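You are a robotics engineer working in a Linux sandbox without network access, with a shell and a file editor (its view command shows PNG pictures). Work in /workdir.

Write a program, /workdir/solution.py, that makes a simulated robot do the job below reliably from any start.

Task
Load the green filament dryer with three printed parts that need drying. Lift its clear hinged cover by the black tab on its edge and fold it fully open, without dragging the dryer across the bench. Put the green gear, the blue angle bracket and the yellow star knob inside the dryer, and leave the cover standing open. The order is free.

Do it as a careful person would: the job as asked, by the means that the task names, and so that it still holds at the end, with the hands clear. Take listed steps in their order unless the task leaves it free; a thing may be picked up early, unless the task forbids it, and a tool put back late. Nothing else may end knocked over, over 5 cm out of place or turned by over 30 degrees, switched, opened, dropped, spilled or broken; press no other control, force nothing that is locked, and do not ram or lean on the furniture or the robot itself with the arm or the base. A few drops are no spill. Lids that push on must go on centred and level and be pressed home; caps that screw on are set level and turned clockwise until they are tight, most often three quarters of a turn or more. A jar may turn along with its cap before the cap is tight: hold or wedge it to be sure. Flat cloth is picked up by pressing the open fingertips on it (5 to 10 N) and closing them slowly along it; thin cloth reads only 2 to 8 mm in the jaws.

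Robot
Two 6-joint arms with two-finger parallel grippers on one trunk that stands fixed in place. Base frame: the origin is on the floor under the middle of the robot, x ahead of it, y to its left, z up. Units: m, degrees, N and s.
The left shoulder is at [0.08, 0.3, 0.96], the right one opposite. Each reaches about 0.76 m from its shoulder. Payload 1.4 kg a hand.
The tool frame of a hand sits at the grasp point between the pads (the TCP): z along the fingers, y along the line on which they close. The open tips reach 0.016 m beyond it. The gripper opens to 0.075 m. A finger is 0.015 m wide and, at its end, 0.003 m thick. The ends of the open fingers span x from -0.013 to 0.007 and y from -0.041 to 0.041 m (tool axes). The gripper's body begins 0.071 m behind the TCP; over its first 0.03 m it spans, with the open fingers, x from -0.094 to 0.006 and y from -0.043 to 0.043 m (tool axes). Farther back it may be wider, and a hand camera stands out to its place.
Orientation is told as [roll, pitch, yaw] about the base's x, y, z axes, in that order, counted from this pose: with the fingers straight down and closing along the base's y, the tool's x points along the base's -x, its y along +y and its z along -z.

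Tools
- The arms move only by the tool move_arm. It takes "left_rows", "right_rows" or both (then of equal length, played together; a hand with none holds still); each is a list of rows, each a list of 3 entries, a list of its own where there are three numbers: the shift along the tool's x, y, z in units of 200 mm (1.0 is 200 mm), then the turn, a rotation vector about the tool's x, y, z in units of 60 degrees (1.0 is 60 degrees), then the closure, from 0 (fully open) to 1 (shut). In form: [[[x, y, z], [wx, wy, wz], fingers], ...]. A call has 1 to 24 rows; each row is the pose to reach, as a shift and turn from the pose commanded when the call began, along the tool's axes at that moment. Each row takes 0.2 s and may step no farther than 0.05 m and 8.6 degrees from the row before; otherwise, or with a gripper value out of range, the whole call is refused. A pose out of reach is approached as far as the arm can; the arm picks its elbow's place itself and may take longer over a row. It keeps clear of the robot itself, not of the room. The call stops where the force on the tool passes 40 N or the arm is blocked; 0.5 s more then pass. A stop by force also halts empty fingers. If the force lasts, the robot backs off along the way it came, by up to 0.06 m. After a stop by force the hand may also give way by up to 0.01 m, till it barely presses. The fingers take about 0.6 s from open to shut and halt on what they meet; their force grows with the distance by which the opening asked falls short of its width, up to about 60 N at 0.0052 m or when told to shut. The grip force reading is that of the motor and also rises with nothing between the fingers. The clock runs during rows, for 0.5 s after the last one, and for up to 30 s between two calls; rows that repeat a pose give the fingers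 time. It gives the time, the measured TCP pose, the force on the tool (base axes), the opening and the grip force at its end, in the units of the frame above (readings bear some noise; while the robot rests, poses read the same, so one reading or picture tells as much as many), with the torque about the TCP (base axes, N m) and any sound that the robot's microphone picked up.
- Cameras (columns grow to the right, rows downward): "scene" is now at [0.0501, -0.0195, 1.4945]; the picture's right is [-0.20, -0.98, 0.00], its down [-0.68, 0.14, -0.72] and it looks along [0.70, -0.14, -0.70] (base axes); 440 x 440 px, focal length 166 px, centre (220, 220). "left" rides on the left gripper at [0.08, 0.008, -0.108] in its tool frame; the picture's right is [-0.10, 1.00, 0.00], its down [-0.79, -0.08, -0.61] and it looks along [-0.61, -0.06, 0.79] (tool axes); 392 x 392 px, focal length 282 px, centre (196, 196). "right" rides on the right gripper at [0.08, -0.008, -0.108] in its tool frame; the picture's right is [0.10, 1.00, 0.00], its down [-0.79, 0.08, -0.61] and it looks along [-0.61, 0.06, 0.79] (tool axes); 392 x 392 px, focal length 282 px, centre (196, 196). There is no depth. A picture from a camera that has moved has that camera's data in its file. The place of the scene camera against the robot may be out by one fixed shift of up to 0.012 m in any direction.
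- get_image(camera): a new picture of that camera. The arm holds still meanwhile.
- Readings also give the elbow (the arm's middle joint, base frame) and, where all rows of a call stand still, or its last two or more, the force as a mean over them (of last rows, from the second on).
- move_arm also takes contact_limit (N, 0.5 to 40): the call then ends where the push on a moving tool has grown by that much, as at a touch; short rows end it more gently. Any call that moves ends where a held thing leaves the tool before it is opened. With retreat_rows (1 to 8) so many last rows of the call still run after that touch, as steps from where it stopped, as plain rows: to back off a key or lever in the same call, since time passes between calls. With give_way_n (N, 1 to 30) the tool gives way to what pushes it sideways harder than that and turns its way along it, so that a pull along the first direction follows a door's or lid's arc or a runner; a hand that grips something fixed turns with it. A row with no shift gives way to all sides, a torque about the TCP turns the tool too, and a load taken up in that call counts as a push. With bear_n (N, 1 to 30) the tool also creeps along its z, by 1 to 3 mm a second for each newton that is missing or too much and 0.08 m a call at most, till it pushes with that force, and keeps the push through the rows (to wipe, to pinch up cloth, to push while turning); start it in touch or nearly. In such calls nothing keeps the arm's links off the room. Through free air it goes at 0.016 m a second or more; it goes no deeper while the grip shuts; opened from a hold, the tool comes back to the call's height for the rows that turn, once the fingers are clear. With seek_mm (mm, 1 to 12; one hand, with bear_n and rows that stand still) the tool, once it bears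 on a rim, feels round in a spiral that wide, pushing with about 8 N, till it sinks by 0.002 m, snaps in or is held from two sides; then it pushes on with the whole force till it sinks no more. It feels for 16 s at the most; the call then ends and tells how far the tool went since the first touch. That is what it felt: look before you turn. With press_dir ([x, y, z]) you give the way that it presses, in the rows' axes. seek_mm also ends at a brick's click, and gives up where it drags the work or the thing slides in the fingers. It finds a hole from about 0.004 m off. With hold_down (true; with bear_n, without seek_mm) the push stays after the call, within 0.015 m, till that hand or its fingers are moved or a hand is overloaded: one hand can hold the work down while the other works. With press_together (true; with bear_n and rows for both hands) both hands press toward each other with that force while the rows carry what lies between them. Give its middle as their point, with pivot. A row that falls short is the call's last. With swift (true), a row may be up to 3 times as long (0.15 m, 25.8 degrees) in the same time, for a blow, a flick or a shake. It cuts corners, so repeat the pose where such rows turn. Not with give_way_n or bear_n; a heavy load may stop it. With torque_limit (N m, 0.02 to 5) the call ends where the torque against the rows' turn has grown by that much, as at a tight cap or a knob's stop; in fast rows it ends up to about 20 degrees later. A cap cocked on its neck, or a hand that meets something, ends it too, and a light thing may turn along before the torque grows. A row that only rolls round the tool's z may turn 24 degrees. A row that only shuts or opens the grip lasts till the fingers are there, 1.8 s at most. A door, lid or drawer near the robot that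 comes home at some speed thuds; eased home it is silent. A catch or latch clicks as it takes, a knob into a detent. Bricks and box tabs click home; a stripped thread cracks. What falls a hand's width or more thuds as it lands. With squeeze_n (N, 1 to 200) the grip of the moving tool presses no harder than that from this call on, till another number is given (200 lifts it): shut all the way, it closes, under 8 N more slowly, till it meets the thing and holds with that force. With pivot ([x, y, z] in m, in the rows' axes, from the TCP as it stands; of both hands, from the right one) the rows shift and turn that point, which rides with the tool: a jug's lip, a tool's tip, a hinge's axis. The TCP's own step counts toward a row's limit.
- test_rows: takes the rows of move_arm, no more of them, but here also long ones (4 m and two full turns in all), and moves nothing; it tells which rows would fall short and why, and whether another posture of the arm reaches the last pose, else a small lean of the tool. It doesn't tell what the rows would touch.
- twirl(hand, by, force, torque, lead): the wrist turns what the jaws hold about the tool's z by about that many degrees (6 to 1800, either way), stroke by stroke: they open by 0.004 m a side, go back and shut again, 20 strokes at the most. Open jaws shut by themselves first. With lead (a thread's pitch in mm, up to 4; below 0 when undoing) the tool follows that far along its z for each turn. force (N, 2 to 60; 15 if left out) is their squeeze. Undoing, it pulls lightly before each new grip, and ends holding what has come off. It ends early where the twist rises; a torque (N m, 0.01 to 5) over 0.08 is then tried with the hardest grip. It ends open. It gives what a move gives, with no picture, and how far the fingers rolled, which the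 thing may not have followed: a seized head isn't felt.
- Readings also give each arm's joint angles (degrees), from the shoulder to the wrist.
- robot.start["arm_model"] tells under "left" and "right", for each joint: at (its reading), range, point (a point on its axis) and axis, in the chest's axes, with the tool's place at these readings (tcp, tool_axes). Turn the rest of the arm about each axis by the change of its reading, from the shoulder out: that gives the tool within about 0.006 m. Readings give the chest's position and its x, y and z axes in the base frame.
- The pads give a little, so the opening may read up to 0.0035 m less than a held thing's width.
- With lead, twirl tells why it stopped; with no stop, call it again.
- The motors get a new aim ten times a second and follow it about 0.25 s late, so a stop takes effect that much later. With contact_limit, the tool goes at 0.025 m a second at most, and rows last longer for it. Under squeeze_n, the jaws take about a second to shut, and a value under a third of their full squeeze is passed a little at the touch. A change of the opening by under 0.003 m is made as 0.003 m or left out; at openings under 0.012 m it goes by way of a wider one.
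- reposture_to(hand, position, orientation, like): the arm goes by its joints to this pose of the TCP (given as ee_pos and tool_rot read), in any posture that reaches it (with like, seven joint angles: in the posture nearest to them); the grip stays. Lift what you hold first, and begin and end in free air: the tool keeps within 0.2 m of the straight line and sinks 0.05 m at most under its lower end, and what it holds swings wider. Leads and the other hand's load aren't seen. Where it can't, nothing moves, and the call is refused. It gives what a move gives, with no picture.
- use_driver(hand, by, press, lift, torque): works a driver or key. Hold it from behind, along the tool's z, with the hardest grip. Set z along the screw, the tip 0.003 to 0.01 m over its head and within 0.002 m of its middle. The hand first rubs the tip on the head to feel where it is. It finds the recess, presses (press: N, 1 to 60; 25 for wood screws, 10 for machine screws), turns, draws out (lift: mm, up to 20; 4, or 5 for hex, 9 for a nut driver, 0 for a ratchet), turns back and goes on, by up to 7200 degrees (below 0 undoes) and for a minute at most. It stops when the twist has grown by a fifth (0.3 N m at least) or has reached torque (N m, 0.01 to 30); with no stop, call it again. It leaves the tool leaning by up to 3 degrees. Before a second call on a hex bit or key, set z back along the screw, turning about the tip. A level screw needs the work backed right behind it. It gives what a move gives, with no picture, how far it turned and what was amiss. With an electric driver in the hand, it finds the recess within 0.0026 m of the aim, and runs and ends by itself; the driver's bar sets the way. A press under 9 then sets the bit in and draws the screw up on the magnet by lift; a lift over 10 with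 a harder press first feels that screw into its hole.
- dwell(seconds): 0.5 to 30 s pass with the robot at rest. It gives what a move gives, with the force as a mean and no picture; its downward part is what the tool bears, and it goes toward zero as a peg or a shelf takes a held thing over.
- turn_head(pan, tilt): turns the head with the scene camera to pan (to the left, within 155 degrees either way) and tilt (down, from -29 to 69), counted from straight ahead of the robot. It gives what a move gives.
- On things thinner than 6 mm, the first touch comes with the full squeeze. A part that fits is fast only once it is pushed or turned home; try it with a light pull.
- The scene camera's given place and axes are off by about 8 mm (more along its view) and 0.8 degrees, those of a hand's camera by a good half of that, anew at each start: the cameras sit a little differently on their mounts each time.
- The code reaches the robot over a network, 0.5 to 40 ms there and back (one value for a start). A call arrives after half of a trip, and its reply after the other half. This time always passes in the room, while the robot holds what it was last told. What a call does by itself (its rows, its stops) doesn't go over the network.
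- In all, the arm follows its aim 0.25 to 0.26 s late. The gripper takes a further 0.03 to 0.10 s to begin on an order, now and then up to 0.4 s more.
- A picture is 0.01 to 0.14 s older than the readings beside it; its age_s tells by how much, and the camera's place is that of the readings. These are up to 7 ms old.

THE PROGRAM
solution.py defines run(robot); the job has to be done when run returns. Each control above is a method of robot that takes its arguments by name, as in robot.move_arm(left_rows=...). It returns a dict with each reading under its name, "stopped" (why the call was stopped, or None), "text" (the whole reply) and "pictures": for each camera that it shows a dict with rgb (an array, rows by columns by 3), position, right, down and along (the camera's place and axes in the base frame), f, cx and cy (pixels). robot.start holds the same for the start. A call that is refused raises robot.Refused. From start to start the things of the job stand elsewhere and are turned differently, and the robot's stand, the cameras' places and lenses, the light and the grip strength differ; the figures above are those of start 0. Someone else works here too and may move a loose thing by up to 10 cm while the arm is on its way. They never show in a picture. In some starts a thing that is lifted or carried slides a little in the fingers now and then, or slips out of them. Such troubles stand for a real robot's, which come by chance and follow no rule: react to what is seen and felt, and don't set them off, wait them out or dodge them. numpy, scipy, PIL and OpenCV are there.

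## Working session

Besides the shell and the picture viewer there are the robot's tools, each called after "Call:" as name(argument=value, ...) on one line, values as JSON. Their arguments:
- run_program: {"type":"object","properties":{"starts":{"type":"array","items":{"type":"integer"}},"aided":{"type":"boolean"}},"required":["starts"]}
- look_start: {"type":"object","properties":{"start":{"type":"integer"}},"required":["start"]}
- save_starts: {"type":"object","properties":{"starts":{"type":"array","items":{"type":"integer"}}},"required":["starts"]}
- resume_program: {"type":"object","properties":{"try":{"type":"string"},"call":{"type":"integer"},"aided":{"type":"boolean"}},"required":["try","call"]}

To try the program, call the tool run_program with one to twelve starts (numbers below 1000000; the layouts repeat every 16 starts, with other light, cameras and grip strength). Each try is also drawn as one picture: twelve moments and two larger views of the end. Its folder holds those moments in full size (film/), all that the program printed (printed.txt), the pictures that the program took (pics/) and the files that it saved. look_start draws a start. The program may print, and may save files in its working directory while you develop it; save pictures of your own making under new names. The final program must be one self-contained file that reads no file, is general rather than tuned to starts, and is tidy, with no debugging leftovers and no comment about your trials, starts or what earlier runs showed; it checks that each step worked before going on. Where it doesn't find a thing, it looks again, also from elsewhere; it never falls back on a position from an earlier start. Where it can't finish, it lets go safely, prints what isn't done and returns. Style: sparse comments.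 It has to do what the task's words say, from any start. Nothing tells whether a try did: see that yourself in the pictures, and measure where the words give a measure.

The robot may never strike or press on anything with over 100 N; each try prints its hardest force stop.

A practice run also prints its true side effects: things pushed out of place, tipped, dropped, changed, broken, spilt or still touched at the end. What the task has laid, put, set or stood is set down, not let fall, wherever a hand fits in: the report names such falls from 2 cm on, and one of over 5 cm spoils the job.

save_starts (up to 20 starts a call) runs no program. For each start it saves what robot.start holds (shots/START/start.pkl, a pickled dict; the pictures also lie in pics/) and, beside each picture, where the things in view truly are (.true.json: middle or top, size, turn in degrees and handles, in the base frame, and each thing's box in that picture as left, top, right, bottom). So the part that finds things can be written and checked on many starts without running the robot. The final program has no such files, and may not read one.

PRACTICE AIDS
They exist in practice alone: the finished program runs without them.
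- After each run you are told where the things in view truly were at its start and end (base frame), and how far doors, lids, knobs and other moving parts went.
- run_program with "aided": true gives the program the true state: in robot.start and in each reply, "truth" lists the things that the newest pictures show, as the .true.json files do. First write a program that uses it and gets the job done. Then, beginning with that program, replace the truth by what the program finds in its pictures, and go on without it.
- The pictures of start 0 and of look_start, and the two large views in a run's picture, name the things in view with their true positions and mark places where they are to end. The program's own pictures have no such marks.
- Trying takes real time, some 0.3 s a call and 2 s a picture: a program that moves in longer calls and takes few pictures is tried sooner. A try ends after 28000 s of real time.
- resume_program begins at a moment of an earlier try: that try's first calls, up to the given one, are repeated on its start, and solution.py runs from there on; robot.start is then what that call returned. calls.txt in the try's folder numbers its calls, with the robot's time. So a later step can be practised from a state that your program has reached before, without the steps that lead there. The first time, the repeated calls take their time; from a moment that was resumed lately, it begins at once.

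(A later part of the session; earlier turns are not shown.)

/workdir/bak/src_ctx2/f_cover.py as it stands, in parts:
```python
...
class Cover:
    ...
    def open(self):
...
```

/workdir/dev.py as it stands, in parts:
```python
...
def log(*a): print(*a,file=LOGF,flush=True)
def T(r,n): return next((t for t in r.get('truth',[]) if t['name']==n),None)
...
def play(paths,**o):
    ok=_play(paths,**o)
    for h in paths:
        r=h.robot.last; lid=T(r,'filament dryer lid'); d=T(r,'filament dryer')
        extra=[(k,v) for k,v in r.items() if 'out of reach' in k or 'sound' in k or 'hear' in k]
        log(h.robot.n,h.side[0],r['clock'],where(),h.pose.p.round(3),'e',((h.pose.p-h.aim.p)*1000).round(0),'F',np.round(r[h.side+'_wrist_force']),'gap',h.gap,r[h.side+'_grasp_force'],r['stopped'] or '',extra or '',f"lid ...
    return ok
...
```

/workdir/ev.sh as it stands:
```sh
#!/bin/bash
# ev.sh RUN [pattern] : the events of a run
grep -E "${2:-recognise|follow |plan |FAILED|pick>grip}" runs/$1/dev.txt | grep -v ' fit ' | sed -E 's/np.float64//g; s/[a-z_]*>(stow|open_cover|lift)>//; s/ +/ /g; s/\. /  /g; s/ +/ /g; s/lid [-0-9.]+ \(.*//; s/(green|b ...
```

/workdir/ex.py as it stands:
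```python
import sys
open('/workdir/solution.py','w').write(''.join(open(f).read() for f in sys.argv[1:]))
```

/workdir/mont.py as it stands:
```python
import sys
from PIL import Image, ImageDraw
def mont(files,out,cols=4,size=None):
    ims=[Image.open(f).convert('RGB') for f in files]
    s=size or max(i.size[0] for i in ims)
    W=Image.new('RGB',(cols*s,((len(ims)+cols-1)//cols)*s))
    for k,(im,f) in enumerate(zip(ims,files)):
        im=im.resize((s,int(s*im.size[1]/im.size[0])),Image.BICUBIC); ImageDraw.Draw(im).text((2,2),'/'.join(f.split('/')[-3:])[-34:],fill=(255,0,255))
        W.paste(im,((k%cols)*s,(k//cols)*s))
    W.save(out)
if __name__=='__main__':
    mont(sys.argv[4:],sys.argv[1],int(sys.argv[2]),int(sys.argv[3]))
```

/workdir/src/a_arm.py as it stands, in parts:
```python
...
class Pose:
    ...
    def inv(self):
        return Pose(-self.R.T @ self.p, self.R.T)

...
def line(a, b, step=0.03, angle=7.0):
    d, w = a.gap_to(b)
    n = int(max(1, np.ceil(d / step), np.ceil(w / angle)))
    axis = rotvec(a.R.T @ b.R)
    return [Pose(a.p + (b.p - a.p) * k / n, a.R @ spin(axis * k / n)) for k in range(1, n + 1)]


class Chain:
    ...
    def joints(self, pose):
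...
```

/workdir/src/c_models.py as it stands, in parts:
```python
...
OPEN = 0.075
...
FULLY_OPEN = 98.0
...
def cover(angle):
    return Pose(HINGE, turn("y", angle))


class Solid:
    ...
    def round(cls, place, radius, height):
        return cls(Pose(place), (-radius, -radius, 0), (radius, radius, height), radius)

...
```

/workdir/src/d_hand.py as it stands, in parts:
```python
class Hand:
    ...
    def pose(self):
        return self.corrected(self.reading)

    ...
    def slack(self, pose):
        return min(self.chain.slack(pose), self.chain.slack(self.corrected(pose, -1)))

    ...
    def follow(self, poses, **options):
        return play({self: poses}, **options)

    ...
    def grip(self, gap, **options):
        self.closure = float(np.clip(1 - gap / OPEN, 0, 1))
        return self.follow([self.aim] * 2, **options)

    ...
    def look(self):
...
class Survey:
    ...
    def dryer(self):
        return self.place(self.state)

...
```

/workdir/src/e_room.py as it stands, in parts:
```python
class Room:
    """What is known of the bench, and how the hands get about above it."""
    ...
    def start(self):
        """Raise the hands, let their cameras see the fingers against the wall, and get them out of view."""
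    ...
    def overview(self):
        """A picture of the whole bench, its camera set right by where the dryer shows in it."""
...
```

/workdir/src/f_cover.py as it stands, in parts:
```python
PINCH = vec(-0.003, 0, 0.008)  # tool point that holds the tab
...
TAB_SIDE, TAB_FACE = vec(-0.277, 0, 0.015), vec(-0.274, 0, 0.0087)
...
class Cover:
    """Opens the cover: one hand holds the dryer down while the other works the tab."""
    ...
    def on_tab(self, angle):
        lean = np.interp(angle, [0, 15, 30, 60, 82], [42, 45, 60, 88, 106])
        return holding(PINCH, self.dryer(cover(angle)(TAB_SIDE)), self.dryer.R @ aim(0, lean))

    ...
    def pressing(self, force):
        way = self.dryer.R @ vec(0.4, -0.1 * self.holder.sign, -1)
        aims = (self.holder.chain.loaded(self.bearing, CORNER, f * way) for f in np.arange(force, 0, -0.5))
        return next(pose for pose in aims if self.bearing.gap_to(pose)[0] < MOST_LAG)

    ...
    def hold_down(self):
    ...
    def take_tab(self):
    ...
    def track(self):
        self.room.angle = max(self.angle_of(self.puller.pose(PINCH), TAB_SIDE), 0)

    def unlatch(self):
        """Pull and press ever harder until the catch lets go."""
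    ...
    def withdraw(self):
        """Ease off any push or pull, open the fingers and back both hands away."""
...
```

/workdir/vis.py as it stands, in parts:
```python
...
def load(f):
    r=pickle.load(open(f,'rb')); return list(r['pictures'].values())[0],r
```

```bash
cd /workdir && python3 - <<'E'
import pickle
for s in range(16):
    st=pickle.load(open(f'shots/{s}/start.pkl','rb')); 
    if abs(st['left_ee_pos'][0]-0.306)>0.01 or abs(st['right_ee_pos'][0]-0.306)>0.01 or abs(st['left_ee_pos'][2]-0.885)>0.01: print(s,st['left_ee_pos'],st['left_tool_rot'],st['right_ee_pos'],st['right_tool_rot'],st['left_joint angles'])
E
grep -c fold_back runs/01[789]*/dev.txt | grep -v ':0'; head -3 runs/019_start4/dev.txt | cut -c1-420; grep -h 'sight_dryer' runs/01[89]*/dev.txt | sed -E 's/.*(hold_down|take_tab)>(face_dryer>)?sight_dryer olive share (\S+).*/\1\2 \3/' | sort | awk '{a[$1]=a[$1]" "$2} END{for(k in a) print k,a[k]}'
```

```text
1 [0.3981, 0.2992, 0.885] [0.3, -0.3, -0.5] [0.3063, -0.3019, 0.8843] [-0.3, -0.1, 0.0] [0.3, 26.7, 0.0, 93.3, 59.7, 90.3, -0.2]
4 [0.4832, 0.1965, 0.883] [-0.3, 0.4, -0.3] [0.3072, -0.3027, 0.8842] [-0.4, -0.3, 0.0] [12.4, 51.8, 0.0, 52.0, 76.5, 89.7, 12.1]
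6 [0.3065, 0.3005, 0.8841] [0.3, -0.2, -0.5] [0.3985, -0.3019, 0.8837] [-0.4, -0.3, 0.1] [0.1, 8.0, 0.0, 118.4, 53.5, 90.3, -0.3]
9 [0.3978, 0.3029, 0.8858] [0.3, -0.4, 0.0] [0.3071, -0.2993, 0.8846] [0.0, -0.3, 0.5] [-0.3, 26.6, 0.0, 93.3, 59.8, 90.3, -0.3]
13 [0.3966, 0.2993, 0.8849] [0.3, 0.0, -0.6] [0.3059, -0.3003, 0.884] [0.2, 0.0, 0.0] [0.3, 26.7, 0.0, 93.4, 60.0, 90.3, -0.2]
14 [0.3054, 0.2977, 0.8847] [-0.4, 0.0, -0.5] [0.3969, -0.299, 0.8842] [-0.3, 0.0, 0.6] [0.3, 7.9, 0.0, 118.3, 53.7, 89.6, -0.3]
runs/018_start8/dev.txt:5
runs/019_start13/dev.txt:5
runs/019_start4/dev.txt:5
1 l 1.1 start [0.482 0.198 0.933] e [0. 0. 0.] F [ 7. -1.  3.] gap 0.0749 0.0  [('left hand out of reach, approached as far as the arm can', 'row 2 (row 2: joint 4 at its end (1 is at the shoulder); short by 0.025 m and 0.0 degrees)')] lid -0.0 ([0.503, -0.05, 0.885], -90.0, 0)
1 r 1.1 start [ 0.307 -0.305  0.953] e [0. 0. 0.] F [-0.  0. -2.] gap 0.0749 0.1  [('left hand out of reach, approached as far as the arm can', 'row 2 (row 2: joint 4 at its end (1 is at the shoulder); short by 0.025 m and 0.0 degrees)')] lid -0.0 ([0.503, -0.05, 0.885], -90.0, 0)
2 l 4.7 start [0.272 0.379 1.121] e [ 2. -1.  1.] F [ 1. -2.  2.] gap 0.0749 0.0   lid -0.0 ([0.503, -0.05, 0.885], -90.0, 0)
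hold_down  0.55 0.58 0.61 0.62 0.64 0.65 0.66 0.66 0.67 0.68 0.69 0.69
take_tabface_dryer>  0.74 0.76 0.81 0.81 0.82 0.82 0.83 0.83 0.84 0.84 0.85 0.85
take_tab  0.82 0.83 0.84 0.84 0.85 0.85 0.86 0.86 0.86 0.86 0.86 0.88 0.88 0.88 0.88 0.88 0.89 0.89 0.90 0.90 0.91 0.91 0.91 0.92
hold_downface_dryer>  0.77 0.78 0.78 0.81 0.83 0.85 0.86 0.86 0.87 0.87 0.88 0.89
```

```bash
cd /workdir && python3 mont.py pics/m.png 3 400 shots/4/pics/000_scene.png shots/4/pics/000_left.png shots/4/pics/000_right.png
```

```text
(no output)
```

View /workdir/pics/m.png

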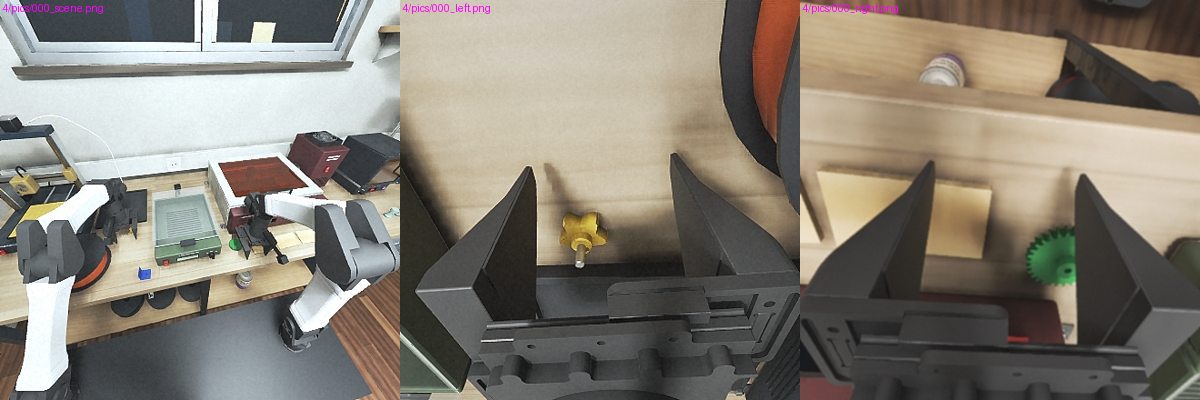

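```bash
cd /workdir && for r in 018_start8 019_start13 019_start4; do grep -E 'swing_up|stays_short|fold_back|withdraw' runs/$r/dev.txt | grep -v '^[0-9]* r' | sed -n '2,11p' | sed -E 's/np.float64//g; s/[a-z_]*>(stow|open_cover|lift)>//; s/ +/ /g; s/\. /  /g; s/ +/ /g; s/lid.*//; s/^[a-z_>]*//' | cut -c1-120; echo; done; grep -n 'get_image\|dwell' runs/018_start8/calls.txt | head -3
```

```text
47 l 75.7 withdraw [0.419 0.11 0.938] e [2 1 2.] F [-3 1 -2.] gap 0.0 41.4 
48 l 76.7 withdraw [0.416 0.111 0.941] e [-2 1 -5.] F [ 1 1 -2.] gap 0.0 41.6 
49 l 78.2 withdraw [0.366 0.107 0.992] e [ 4 -3 1.] F [ 4 -2 1.] gap 0.0 41.5 

36 l 55.6 lift>swing_up [0.708 0.092 1.194] e [-5 1 5.] F [-8 4 -2.] gap 0.056 23.2 
37 l 57.6 lift>stays_short>grip [0.707 0.091 1.195] e [-5 -0 5.] F [ 0 0 -1.] gap 0.0748 0.0 
39 l 61.3 lift>stays_short>grip [0.707 0.091 1.195] e [-5 0 6.] F [ 2 -1 1.] gap 0.056 10.6 
40 l 62.5 lift>stays_short>grip [0.707 0.091 1.195] e [-5 0 6.] F [0 0 0.] gap 0.0748 0.0 
41 l 64.0 lift>fold_back [0.666 0.087 1.183] e [ 2 -3 -8.] F [ 8 -4 2.] gap 0.0748 0.0 
42 l 69.5 lift>fold_back>grip [0.666 0.087 1.183] e [ 2 -2 -8.] F [ 2 -2 -1.] gap 0.0 14.4 
43 l 70.5 lift>fold_back>settle>shift [0.676 0.094 1.203] e [-5 -1 5.] F [-8 2 -2.] gap 0.0 13.4 
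44 l 71.5 lift>fold_back>settle>shift [0.683 0.093 1.188] e [-5 -1 4.] F [ 0 -1 0.] gap 0.0 14.4 
45 l 72.7 lift>fold_back [0.697 0.096 1.192] e [-5 0 4.] F [-9 2 -3.] gap 0.0 14.0 
46 l 73.7 withdraw [0.699 0.096 1.202] e [-3 -0 4.] F [-4 0 -2.] gap 0.0 14.3 

51 l 78.7 withdraw [0.373 0.051 0.938] e [ 0 -1 2.] F [-5 3 -2.] gap 0.0 42.1 
52 l 79.6 withdraw [0.374 0.052 0.945] e [ 1 -0 -1.] F [-3 2 -2.] gap 0.0 41.8 
53 l 81.2 withdraw [0.319 0.052 0.987] e [ 1 -0 -5.] F [ 1 0 -2.] gap 0.0 41.7 

3:3 3.6 s get_image
4:4 4.2 s get_image
6:6 6.6 s get_image
```

```bash
cd /workdir && for r in 018_start8 019_start13 019_start4; do grep -E 'swing_up|stays_short|fold_back|withdraw' runs/$r/dev.txt | awk 'NR>=3 && NR<=13' | sed -E 's/ +/ /g; s/^([0-9]+ [lr] [0-9.]+) \S*>([a-z_]+) (\[[^]]*\]).*gap (\S+).*lid (\S+).*/\2 \3 \4 lid \5;/' | tr '\n' ' ' | cut -c1-700; echo; done; for r in runs/01[89]*; do grep -E 'swing_up|stays_short' $r/dev.txt | awk 'NR>=3 && NR<=5' | sed -E 's/.*lid (\S+).*/\1/' | tr '\n' ' '; echo -n '| '; done
```

```text
swing_up [0.693 0.024 1.177] 0.0559 lid 82.5; grip [0.694 0.014 1.195] 0.0747 lid 83.0; grip [0.692 0.022 1.194] 0.0562 lid 82.4; grip [0.694 0.016 1.194] 0.0751 lid 83.3; fold_back [0.646 0.007 1.209] 0.0747 lid 77.6; grip [ 0.653 -0.004 1.185] 0.0 lid 80.2; shift [0.666 0.007 1.194] 0.0 lid 83.2; shift [0.669 0.005 1.19 ] 0.0 lid 98.0; fold_back [0.725 0.003 1.188] 0.0 lid 98.0; withdraw [0.703 0.025 1.23 ] 0.0 lid 98.0; withdraw [ 0.669 -0. 1.216] 0.0 lid 98.0; 

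swing_up [0.708 0.092 1.194] 0.056 lid 94.7; grip [0.707 0.091 1.195] 0.0748 lid 98.0; grip [0.707 0.091 1.195] 0.056 lid 98.0; grip [0.707 0.091 1.195] 0.0748 lid 98.0; fold_back [0.666 0.087 1.183] 0.0748 lid 98.0; grip [0.666 0.087 1.183] 0.0 lid 98.0; shift [0.676 0.094 1.203] 0.0 lid 98.0; shift [0.683 0.093 1.188] 0.0 lid 98.0; fold_back [0.697 0.096 1.192] 0.0 lid 98.0; withdraw [0.699 0.096 1.202] 0.0 lid 98.0; withdraw [0.653 0.087 1.204] 0.0 lid 98.0; 

swing_up [ 0.692 -0.063 1.193] 0.056 lid 96.8; grip [ 0.694 -0.061 1.192] 0.0749 lid 98.0; grip [ 0.695 -0.063 1.192] 0.056 lid 98.0; grip [ 0.695 -0.06 1.192] 0.0749 lid 98.0; fold_back [ 0.652 -0.059 1.185] 0.0749 lid 98.0; grip [ 0.651 -0.059 1.183] 0.0 lid 98.0; shift [ 0.662 -0.066 1.202] 0.0 lid 98.0; shift [ 0.669 -0.063 1.188] 0.0 lid 98.0; fold_back [ 0.682 -0.062 1.19 ] 0.0 lid 98.0; withdraw [ 0.683 -0.061 1.201] 0.0 lid 98.0; withdraw [ 0.636 -0.062 1.202] 0.0 lid 98.0; 

90.9 98.0 98.0 | 91.3 98.0 98.0 | 82.5 83.0 82.4 | 91.9 98.0 98.0 | 92.9 98.0 98.0 | 84.1 98.0 98.0 | 90.6 98.0 98.0 | 94.7 98.0 98.0 | 85.7 98.0 98.0 | 96.8 98.0 98.0 | 90.9 98.0 98.0 | 89.1 98.0 98.0 | 
```

```bash
cd /workdir && ./ev.sh 018_start8 'unlatch|swing_up|stays_short|fold_back|withdraw' | sed -n '9,30p' | cut -c1-130; grep -E 'unlatch|swing_up|stays_short|fold_back|withdraw' runs/018_start8/dev.txt | sed -n '9,30p' | sed -E 's/.*lid /lid /' | tr '\n' ';' | cut -c1-900; sed -n '34,47p' runs/018_start8/calls.txt | tr '\n' ';'
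```

```text
31 r 43.8 lift>unlatch [0.426 0.011 0.943] e [-10 -17 -64.] F [ 2 -2 -14.] gap 0.0559 44.5 
31 l 43.8 lift>unlatch [0.417 0.11 0.934] e [ 29 -22 54.] F [-5 4 16.] gap 0.0 42.0 
32 r 44.5 lift>unlatch [0.43 0.011 0.982] e [ -6 -18 -34.] F [-1 -3 -4.] gap 0.0562 45.5 
32 l 44.5 lift>unlatch [0.417 0.11 0.934] e [ 33 -25 60.] F [-9 4 17.] gap 0.0 41.3 
33 r 45.7 lift>swing_up [0.436 0.008 0.997] e [ 1 -1 6.] F [-5 -5 -1.] gap 0.0559 26.6 
33 l 45.7 lift>swing_up [0.418 0.11 0.936] e [ 20 -11 37.] F [-4 2 11.] gap 0.0 41.4 
35 r 54.2 lift>swing_up [0.693 0.024 1.177] e [ -1 14 -17.] F [-13 -6 -5.] gap 0.0559 26.6 
36 r 55.4 lift>stays_short>grip [0.694 0.014 1.195] e [0 4 2.] F [4 2 2.] gap 0.0747 0.8 
38 r 59.2 lift>stays_short>grip [0.692 0.022 1.194] e [-2 12 1.] F [1 2 0.] gap 0.0562 8.4 
39 r 60.4 lift>stays_short>grip [0.694 0.016 1.194] e [-1 6 1.] F [2 1 1.] gap 0.0751 0.0 
40 r 61.7 lift>fold_back [0.646 0.007 1.209] e [-4 4 21.] F [7 5 2.] gap 0.0747 0.0 
41 r 67.3 lift>fold_back>grip [ 0.653 -0.004 1.185] e [ 3 -7 -3.] F [-4 -2 -1.] gap 0.0 17.2 
42 r 68.2 lift>fold_back>settle>shift [0.666 0.007 1.194] e [-1 -3 1.] F [-12 -6 -4.] gap 0.0 16.7 
43 r 69.0 lift>fold_back>settle>shift [0.669 0.005 1.19 ] e [-2 -1 1.] F [-8 -2 -3.] gap 0.0 17.1 
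44 r 72.0 lift>fold_back [0.725 0.003 1.188] e [ 2 -1 -2.] F [10 5 2.] gap 0.0 17.5 
45 r 73.0 withdraw [0.703 0.025 1.23 ] e [-20 21 29.] F [-3 -1 0.] gap 0.0 16.5 
46 r 74.3 withdraw [ 0.669 -0 1.216] e [ 1 -4 4.] F [-2 -1 -2.] gap 0.0 16.9 
47 l 75.7 withdraw [0.419 0.11 0.938] e [2 1 2.] F [-3 1 -2.] gap 0.0 41.4 
48 l 76.7 withdraw [0.416 0.111 0.941] e [-2 1 -5.] F [ 1 1 -2.] gap 0.0 41.6 
49 l 78.2 withdraw [0.366 0.107 0.992] e [ 4 -3 1.] F [ 4 -2 1.] gap 0.0 41.5 
lid 0.3 ([0.553, 0.0, 0.885], -90.0, 0);lid 0.3 ([0.553, 0.0, 0.885], -90.0, 0);lid 8.7 ([0.553, 0.0, 0.885], -90.0, 0);lid 8.7 ([0.553, 0.0, 0.885], -90.0, 0);lid 12.1 ([0.553, 0.0, 0.885], -90.0, 0);lid 12.1 ([0.553, 0.0, 0.885], -90.0, 0);lid 82.5 ([0.553, 0.0, 0.885], -90.0, 0);lid 83.0 ([0.553, 0.0, 0.885], -90.0, 0);lid 82.4 ([0.553, 0.0, 0.885], -90.0, 0);lid 83.3 ([0.553, 0.0, 0.885], -90.0, 0);lid 77.6 ([0.553, 0.0, 0.885], -90.0, 0);lid 80.2 ([0.553, 0.0, 0.885], -90.0, 0);lid 83.2 ([0.553, 0.0, 0.885], -90.0, 0);lid 98.0 ([0.553, 0.0, 0.885], -90.0, 0);lid 98.0 ([0.553, 0.0, 0.885], -90.0, 0);lid 98.0 ([0.553, 0.0, 0.885], -90.0, 0);lid 98.0 ([0.553, 0.0, 0.885], -90.0, 0);lid 98.0 ([0.553, 0.0, 0.885], -90.0, 0);lid 98.0 ([0.553, 0.0, 0.885], -90.0, 0);lid 98.0 ([0.553, 0.0, 0.885], -90.0, 0);
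34 51.1 s move_arm;35 54.2 s move_arm;36 55.4 s move_arm;37 56.9 s dwell;38 59.2 s move_arm;39 60.4 s move_arm;40 61.7 s move_arm;41 67.3 s move_arm;42 68.2 s move_arm;43 69.0 s move_arm;44 72.0 s move_arm;45 73.0 s move_arm;46 74.3 s move_arm;47 75.7 s move_arm;
```

```bash
cd /workdir && ls runs/018_start8/film/ && python3 mont.py pics/m.png 3 440 $(ls runs/018_start8/film/*.png | sed -n '3,5p')
```

```text
00_0s.png
01_19s.png
02_32s.png
03_51s.png
04_67s.png
05_89s.png
06_99s.png
07_117s.png
08_133s.png
09_161s.png
10_180s.png
11_194s.png
```

View /workdir/pics/m.png

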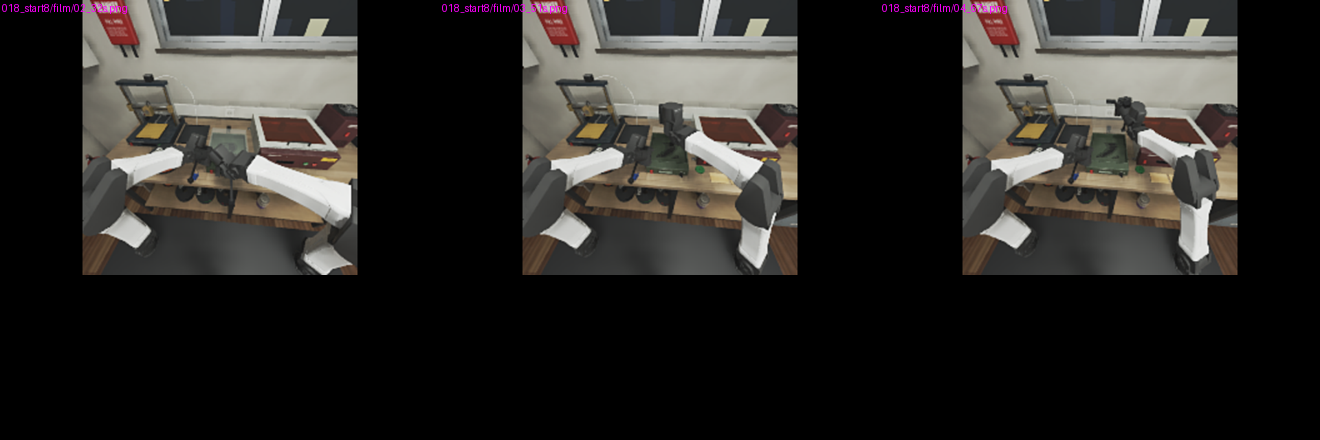

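```bash
cd /workdir && grep -E 'survey|sight_dryer|calibrate' runs/018_start8/dev.txt | sed -E 's/ +/ /g; s/\S*>(\S+>sight_dryer)/\1/' | cut -c1-150; for r in runs/01[89]*; do echo -n "$r "; grep -E 'swing_up' $r/dev.txt | tail -1 | sed -E 's/ +/ /g; s/^[0-9]+ ([lr]) \S+ \S+ (.*) F .*lid (\S+).*/\1 \2 \3/'; done; grep -E 'recognise|follow ' runs/018_start8/dev.txt | head -5 | sed -E 's/ +/ /g' | cut -c1-150
```

```text
 fit 1 start>look>calibrate dark share 0.90 at [-0.0032 -0.0004 -0.006 ] moved [-3.2 -0.4 -6. ] [ 0.4 0.1 -0.2]
 fit 2 start>look>calibrate dark share 0.85 at [-0.0025 -0.0065 0.0018] moved [-2.5 -6.5 1.8] [-0. 0. 0.]
 fit 23 face_dryer>sight_dryer olive share 0.87 at [ 0.4004 -0.0202 0.857 ] moved [-12.2 -16.8 7. ] [-3.9 -0.7 0.3]
 survey True [ 0.7 0.4 0.1 1.6 1.2 -2.2] [ 0.4004 0.0004 -0.9315]
 fit 24 hold_down>sight_dryer olive share 0.66 at [ 0.403 -0.0001 0.8526] moved [ 2.7 -0.5 2.6] [-0.5 -1.7 -0.5]
 survey True [ 0. 0.4 -0. 2.7 1.7 -0.9] [ 0.396 0.0004 -0.5805]
 fit 25 face_dryer>sight_dryer olive share 0.81 at [ 0.4036 -0.0166 0.8355] moved [ 7.7 -17.1 -14.5] [-0.9 3.7 -1.4]
 survey True [ 3.1 -1.1 -0. -1.4 -2.2 -0.3] [0.4031 0.0036 0.013 ]
 fit 26 take_tab>sight_dryer olive share 0.86 at [0.4022 0.0073 0.8512] moved [-0.9 3.8 1.2] [ 0.2 0.7 -0.2]
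 survey True [ 3. -1. 0.1 -1.9 -2.3 0.2] [0.4049 0.0055 0.194 ]
 fit 27 take_tab>sight_dryer olive share 0.90 at [0.4043 0.0079 0.8509] moved [-0.5 2.5 0.9] [ 0. 0.5 -0.2]
 survey True [ 3. -0.9 0.1 -2.3 -2.3 0.5] [0.406 0.0066 0.3245]
runs/018_start11 r [ 0.728 -0.059 1.194] e [-2. 3. 3.] 90.9
runs/018_start2 r [ 0.713 -0.016 1.199] e [-5. 5. 7.] 91.3
runs/018_start8 r [0.693 0.024 1.177] e [ -1. 14. -17.] 82.5
runs/018_start9 l [0.72 0.055 1.198] e [-3. 4. 5.] 91.9
runs/019_start1 l [0.73 0.059 1.194] e [-2. 4. 3.] 92.9
runs/019_start10 l [0.699 0.005 1.194] e [-1. 2. 2.] 84.1
runs/019_start12 l [0.699 0. 1.176] e [ 1. -7. -16.] 90.6
runs/019_start13 l [0.708 0.092 1.194] e [-5. 1. 5.] 94.7
runs/019_start15 l [0.698 0.002 1.194] e [-1. 2. 1.] 85.7
runs/019_start4 r [ 0.692 -0.063 1.193] e [-4. -6. 4.] 96.8
runs/019_start5 r [ 0.708 -0.019 1.193] e [-4. 3. 3.] 90.9
runs/019_start6 l [ 0.689 -0.002 1.195] e [-1. 3. 2.] 89.1
 recognise 12 green gear True [(np.float64(0.9), 0, -2)] [ 0.4527 -0.1978 0.8497] ([0.452, -0.207, 0.858], 10.0, 0)
 follow 13 green gear alike 0.85 [ 0.4552 -0.1941 0.8484] -2 moved [ 2.4 3.7 -1.4] ([0.452, -0.207, 0.858], 10.0, 0)
 follow 14 green gear alike 0.77 [ 0.4562 -0.1957 0.8471] -2 moved [ 3.4 2.1 -2.7] ([0.452, -0.207, 0.858], 10.0, 0)
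 follow 15 green gear alike 0.70 [ 0.455 -0.1957 0.848 ] -1 moved [ 2.3 2.1 -1.7] ([0.452, -0.207, 0.858], 10.0, 0)
 recognise 16 green gear True [(np.float64(0.97), 0, -2)] [ 0.5229 -0.0578 0.8803] ([0.522, -0.07, 0.888], 6.0, 0)
```

```bash
cd /workdir && cat > e9.py <<'E'

def swing_up(self):
    hand = self.puller
    arc = [self.on_tab(angle) for angle in np.arange(self.room.angle + 2, FULLY_OPEN - 1, 2)]
    arc = list(takewhile(lambda pose: hand.slack(pose) > 4, arc))
    play({hand: line(hand.aim, arc[0], 0.015), self.holder: line(self.holder.aim, self.pressing(8), 0.015)}, squeeze_n=25)
    for k in range(1,len(arc),5):
        hand.follow(arc[k:k+5]); self.track()
        rel=(self.dryer@cover(self.room.angle)).inv()(hand.pose(PINCH))-TAB_SIDE
        q=hand.chain.joints(hand.reading); qa=hand.chain.joints(hand.command)
        log('REL',round(self.room.angle,1),T(hand.robot.last,'filament dryer lid') and T(hand.robot.last,'filament dryer lid')['now'],(rel*1000).round(0),(q-qa).round(1),q.round(0))
        if k%10==1: hand.look()
    hand.look()
Cover.swing_up=swing_up
def _run(robot):
    room=Room(robot); room.start(); room.overview(); j=Cover(room); j.hold_down(); j.take_tab(); j.unlatch(); j.swing_up(); j.puller.grip(OPEN); j.withdraw()
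E
python3 ex.py src/*.py dev.py e9.py
```

```text
(no output)
```

Call:
run_program(starts=[12], aided=true)

```text
start 12: the program ran to its end; ended at 66 s after 54 calls; force stops 0; side effects: none; picture: runs/020_start12/film.png
truly, at the start (base frame, m): filament dryer lid middle [0.542, 0.007, 0.955], turned to -0.0 degrees (shut 0.0, open 98.0); plastic gear middle [0.434, -0.194, 0.858], turned 88.0 degrees; filament dryer well top [0.547, 0.007, 0.88], turned -86.0 degrees; plastic bracket middle [0.407, 0.22, 0.868], turned 39.0 degrees; yellow knob middle [0.506, 0.177, 0.867], turned 88.0 degrees; filament dryer middle [0.525, 0.006, 0.885], turned -86.0 degrees; plywood blank middle [0.404, -0.31, 0.853], turned -91.0 degrees; plywood blank middle [0.404, -0.422, 0.853], turned -87.0 degrees; laser engraver switch middle [0.478, -0.23, 0.905], turned to -7.0 degrees (shut -7.0, open 7.0); filament spool middle [0.469, 0.405, 0.882], turned 157.0 degrees; filament dryer heat dial middle [0.369, -0.089, 0.878], turned to 0.0 degrees (shut 0.0, open 120.0); plywood blank middle [0.404, -0.534, 0.853], turned -93.0 degrees; laser engraver lid middle [0.707, -0.41, 0.987], turned to 0.0 degrees (shut 0.0, open 88.0)
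truly, at the end (base frame, m): filament dryer lid middle [0.73, 0.019, 1.051], turned to 98.0 degrees (shut 0.0, open 98.0); plastic gear middle [0.434, -0.194, 0.858], turned 88.0 degrees; filament dryer well top [0.547, 0.007, 0.88], turned -86.0 degrees; plastic bracket middle [0.407, 0.22, 0.868], turned 39.0 degrees; yellow knob middle [0.506, 0.177, 0.867], turned 88.0 degrees; filament dryer middle [0.525, 0.006, 0.885], turned -86.0 degrees; filament dryer heat dial middle [0.369, -0.089, 0.878], turned to 0.0 degrees (shut 0.0, open 120.0); filament dryer switch middle [0.361, 0.085, 0.882], turned to -7.0 degrees (shut -7.0, open 7.0); plywood blank middle [0.404, -0.31, 0.853], turned -91.0 degrees; filament dryer plug middle [0.82, 0.0, 0.871], turned -90.0 degrees
truly, parts that move: filament dryer lid turns from 0 (shut) to 98 (open) degrees: -0 at the start, -0 to 98 on the way, 98 at the end; laser engraver switch turns from -7 (shut) to 7 (open) degrees: -7 at the start, -7 to -7 on the way, -7 at the end; filament dryer heat dial turns from 0 (shut) to 120 (open) degrees: 0 at the start, 0 to 0 on the way, 0 at the end; laser engraver lid turns from 0 (shut) to 88 (open) degrees: 0 at the start, 0 to 0 on the way, 0 at the end; filament printer start key slides from 0 (shut) to 2 (open) mm: -0 at the start, -0 to -0 on the way, -0 at the end; laser engraver start key slides from 0 (shut) to 2 (open) mm: -0 at the start, -0 to -0 on the way, -0 at the end; laser engraver stop key slides from 0 (shut) to 2 (open) mm: -0 at the start, -0 to -0 on the way, -0 at the end; filament dryer switch turns from -7 (shut) to 7 (open) degrees: -7 at the start, -7 to -7 on the way, -7 at the end
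calls 54 pics 15 clock 66.0
```

```bash
cd /workdir && grep -E 'REL|survey' runs/020_start12/dev.txt | sed -E 's/ +/ /g'; python3 mont.py pics/m.png 5 300 $(ls runs/020_start12/pics/*left.png | tail -5)
```

```text
 survey True [-0.6 0.2 -0.1 1.1 -0.3 1.7] [ 0.3769 -0.0044 3.5664]
 survey True [-0.3 0.3 -0.2 1.4 -0.5 1.3] [ 0.3756 -0.0037 3.4623]
 survey True [-1. -0.6 0.2 -1. -1.2 0.9] [ 0.379 -0.0072 3.3016]
 survey True [-0.9 -0.6 0.4 -1.3 -1.4 0.7] [ 0.3797 -0.0086 3.3017]
 survey True [-0.8 -0.6 0.4 -1.6 -1.5 0.5] [ 0.3804 -0.0095 3.2239]
REL 17.9 17.9 [-0. 1. 0.] [ 0.3 1.4 -0.1 3.2 -2.8 2.4] [-49. 22. 62. 64. 38. 41.]
REL 29.7 29.8 [ 0. 1. -0.] [-0.1 0.7 -0.9 4. -1.1 2.9] [-49. 20. 62. 56. 45. 34.]
REL 41.3 41.6 [ 1. 1. -0.] [ 0. 0.4 -1.2 3.3 -0.5 2. ] [-48. 19. 62. 42. 49. 23.]
REL 51.0 51.3 [ 2. 0. -0.] [-0.3 -0.1 -0.4 2.9 0.3 2.3] [-45. 21. 63. 24. 50. 12.]
REL 61.3 61.5 [ 2. -1. -0.] [-0.4 -0.2 -0. 1.9 0.6 1.8] [-42. 25. 62. 7. 48. 1.]
REL 71.4 71.3 [ 2. -2. -0.] [-0.5 -0.3 -0.1 1.9 0.9 1.7] [-39. 32. 56. -6. 44. -6.]
REL 81.1 80.8 [ 1. -3. -0.] [-0.7 -0.9 0.8 1.1 1. 1.3] [-36. 43. 45. -15. 40. -12.]
REL 89.4 89.0 [-0. -5. 0.] [-0.7 -0.3 -0.3 1.4 0.9 1.1] [-33. 55. 23. -5. 37. -11.]
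```

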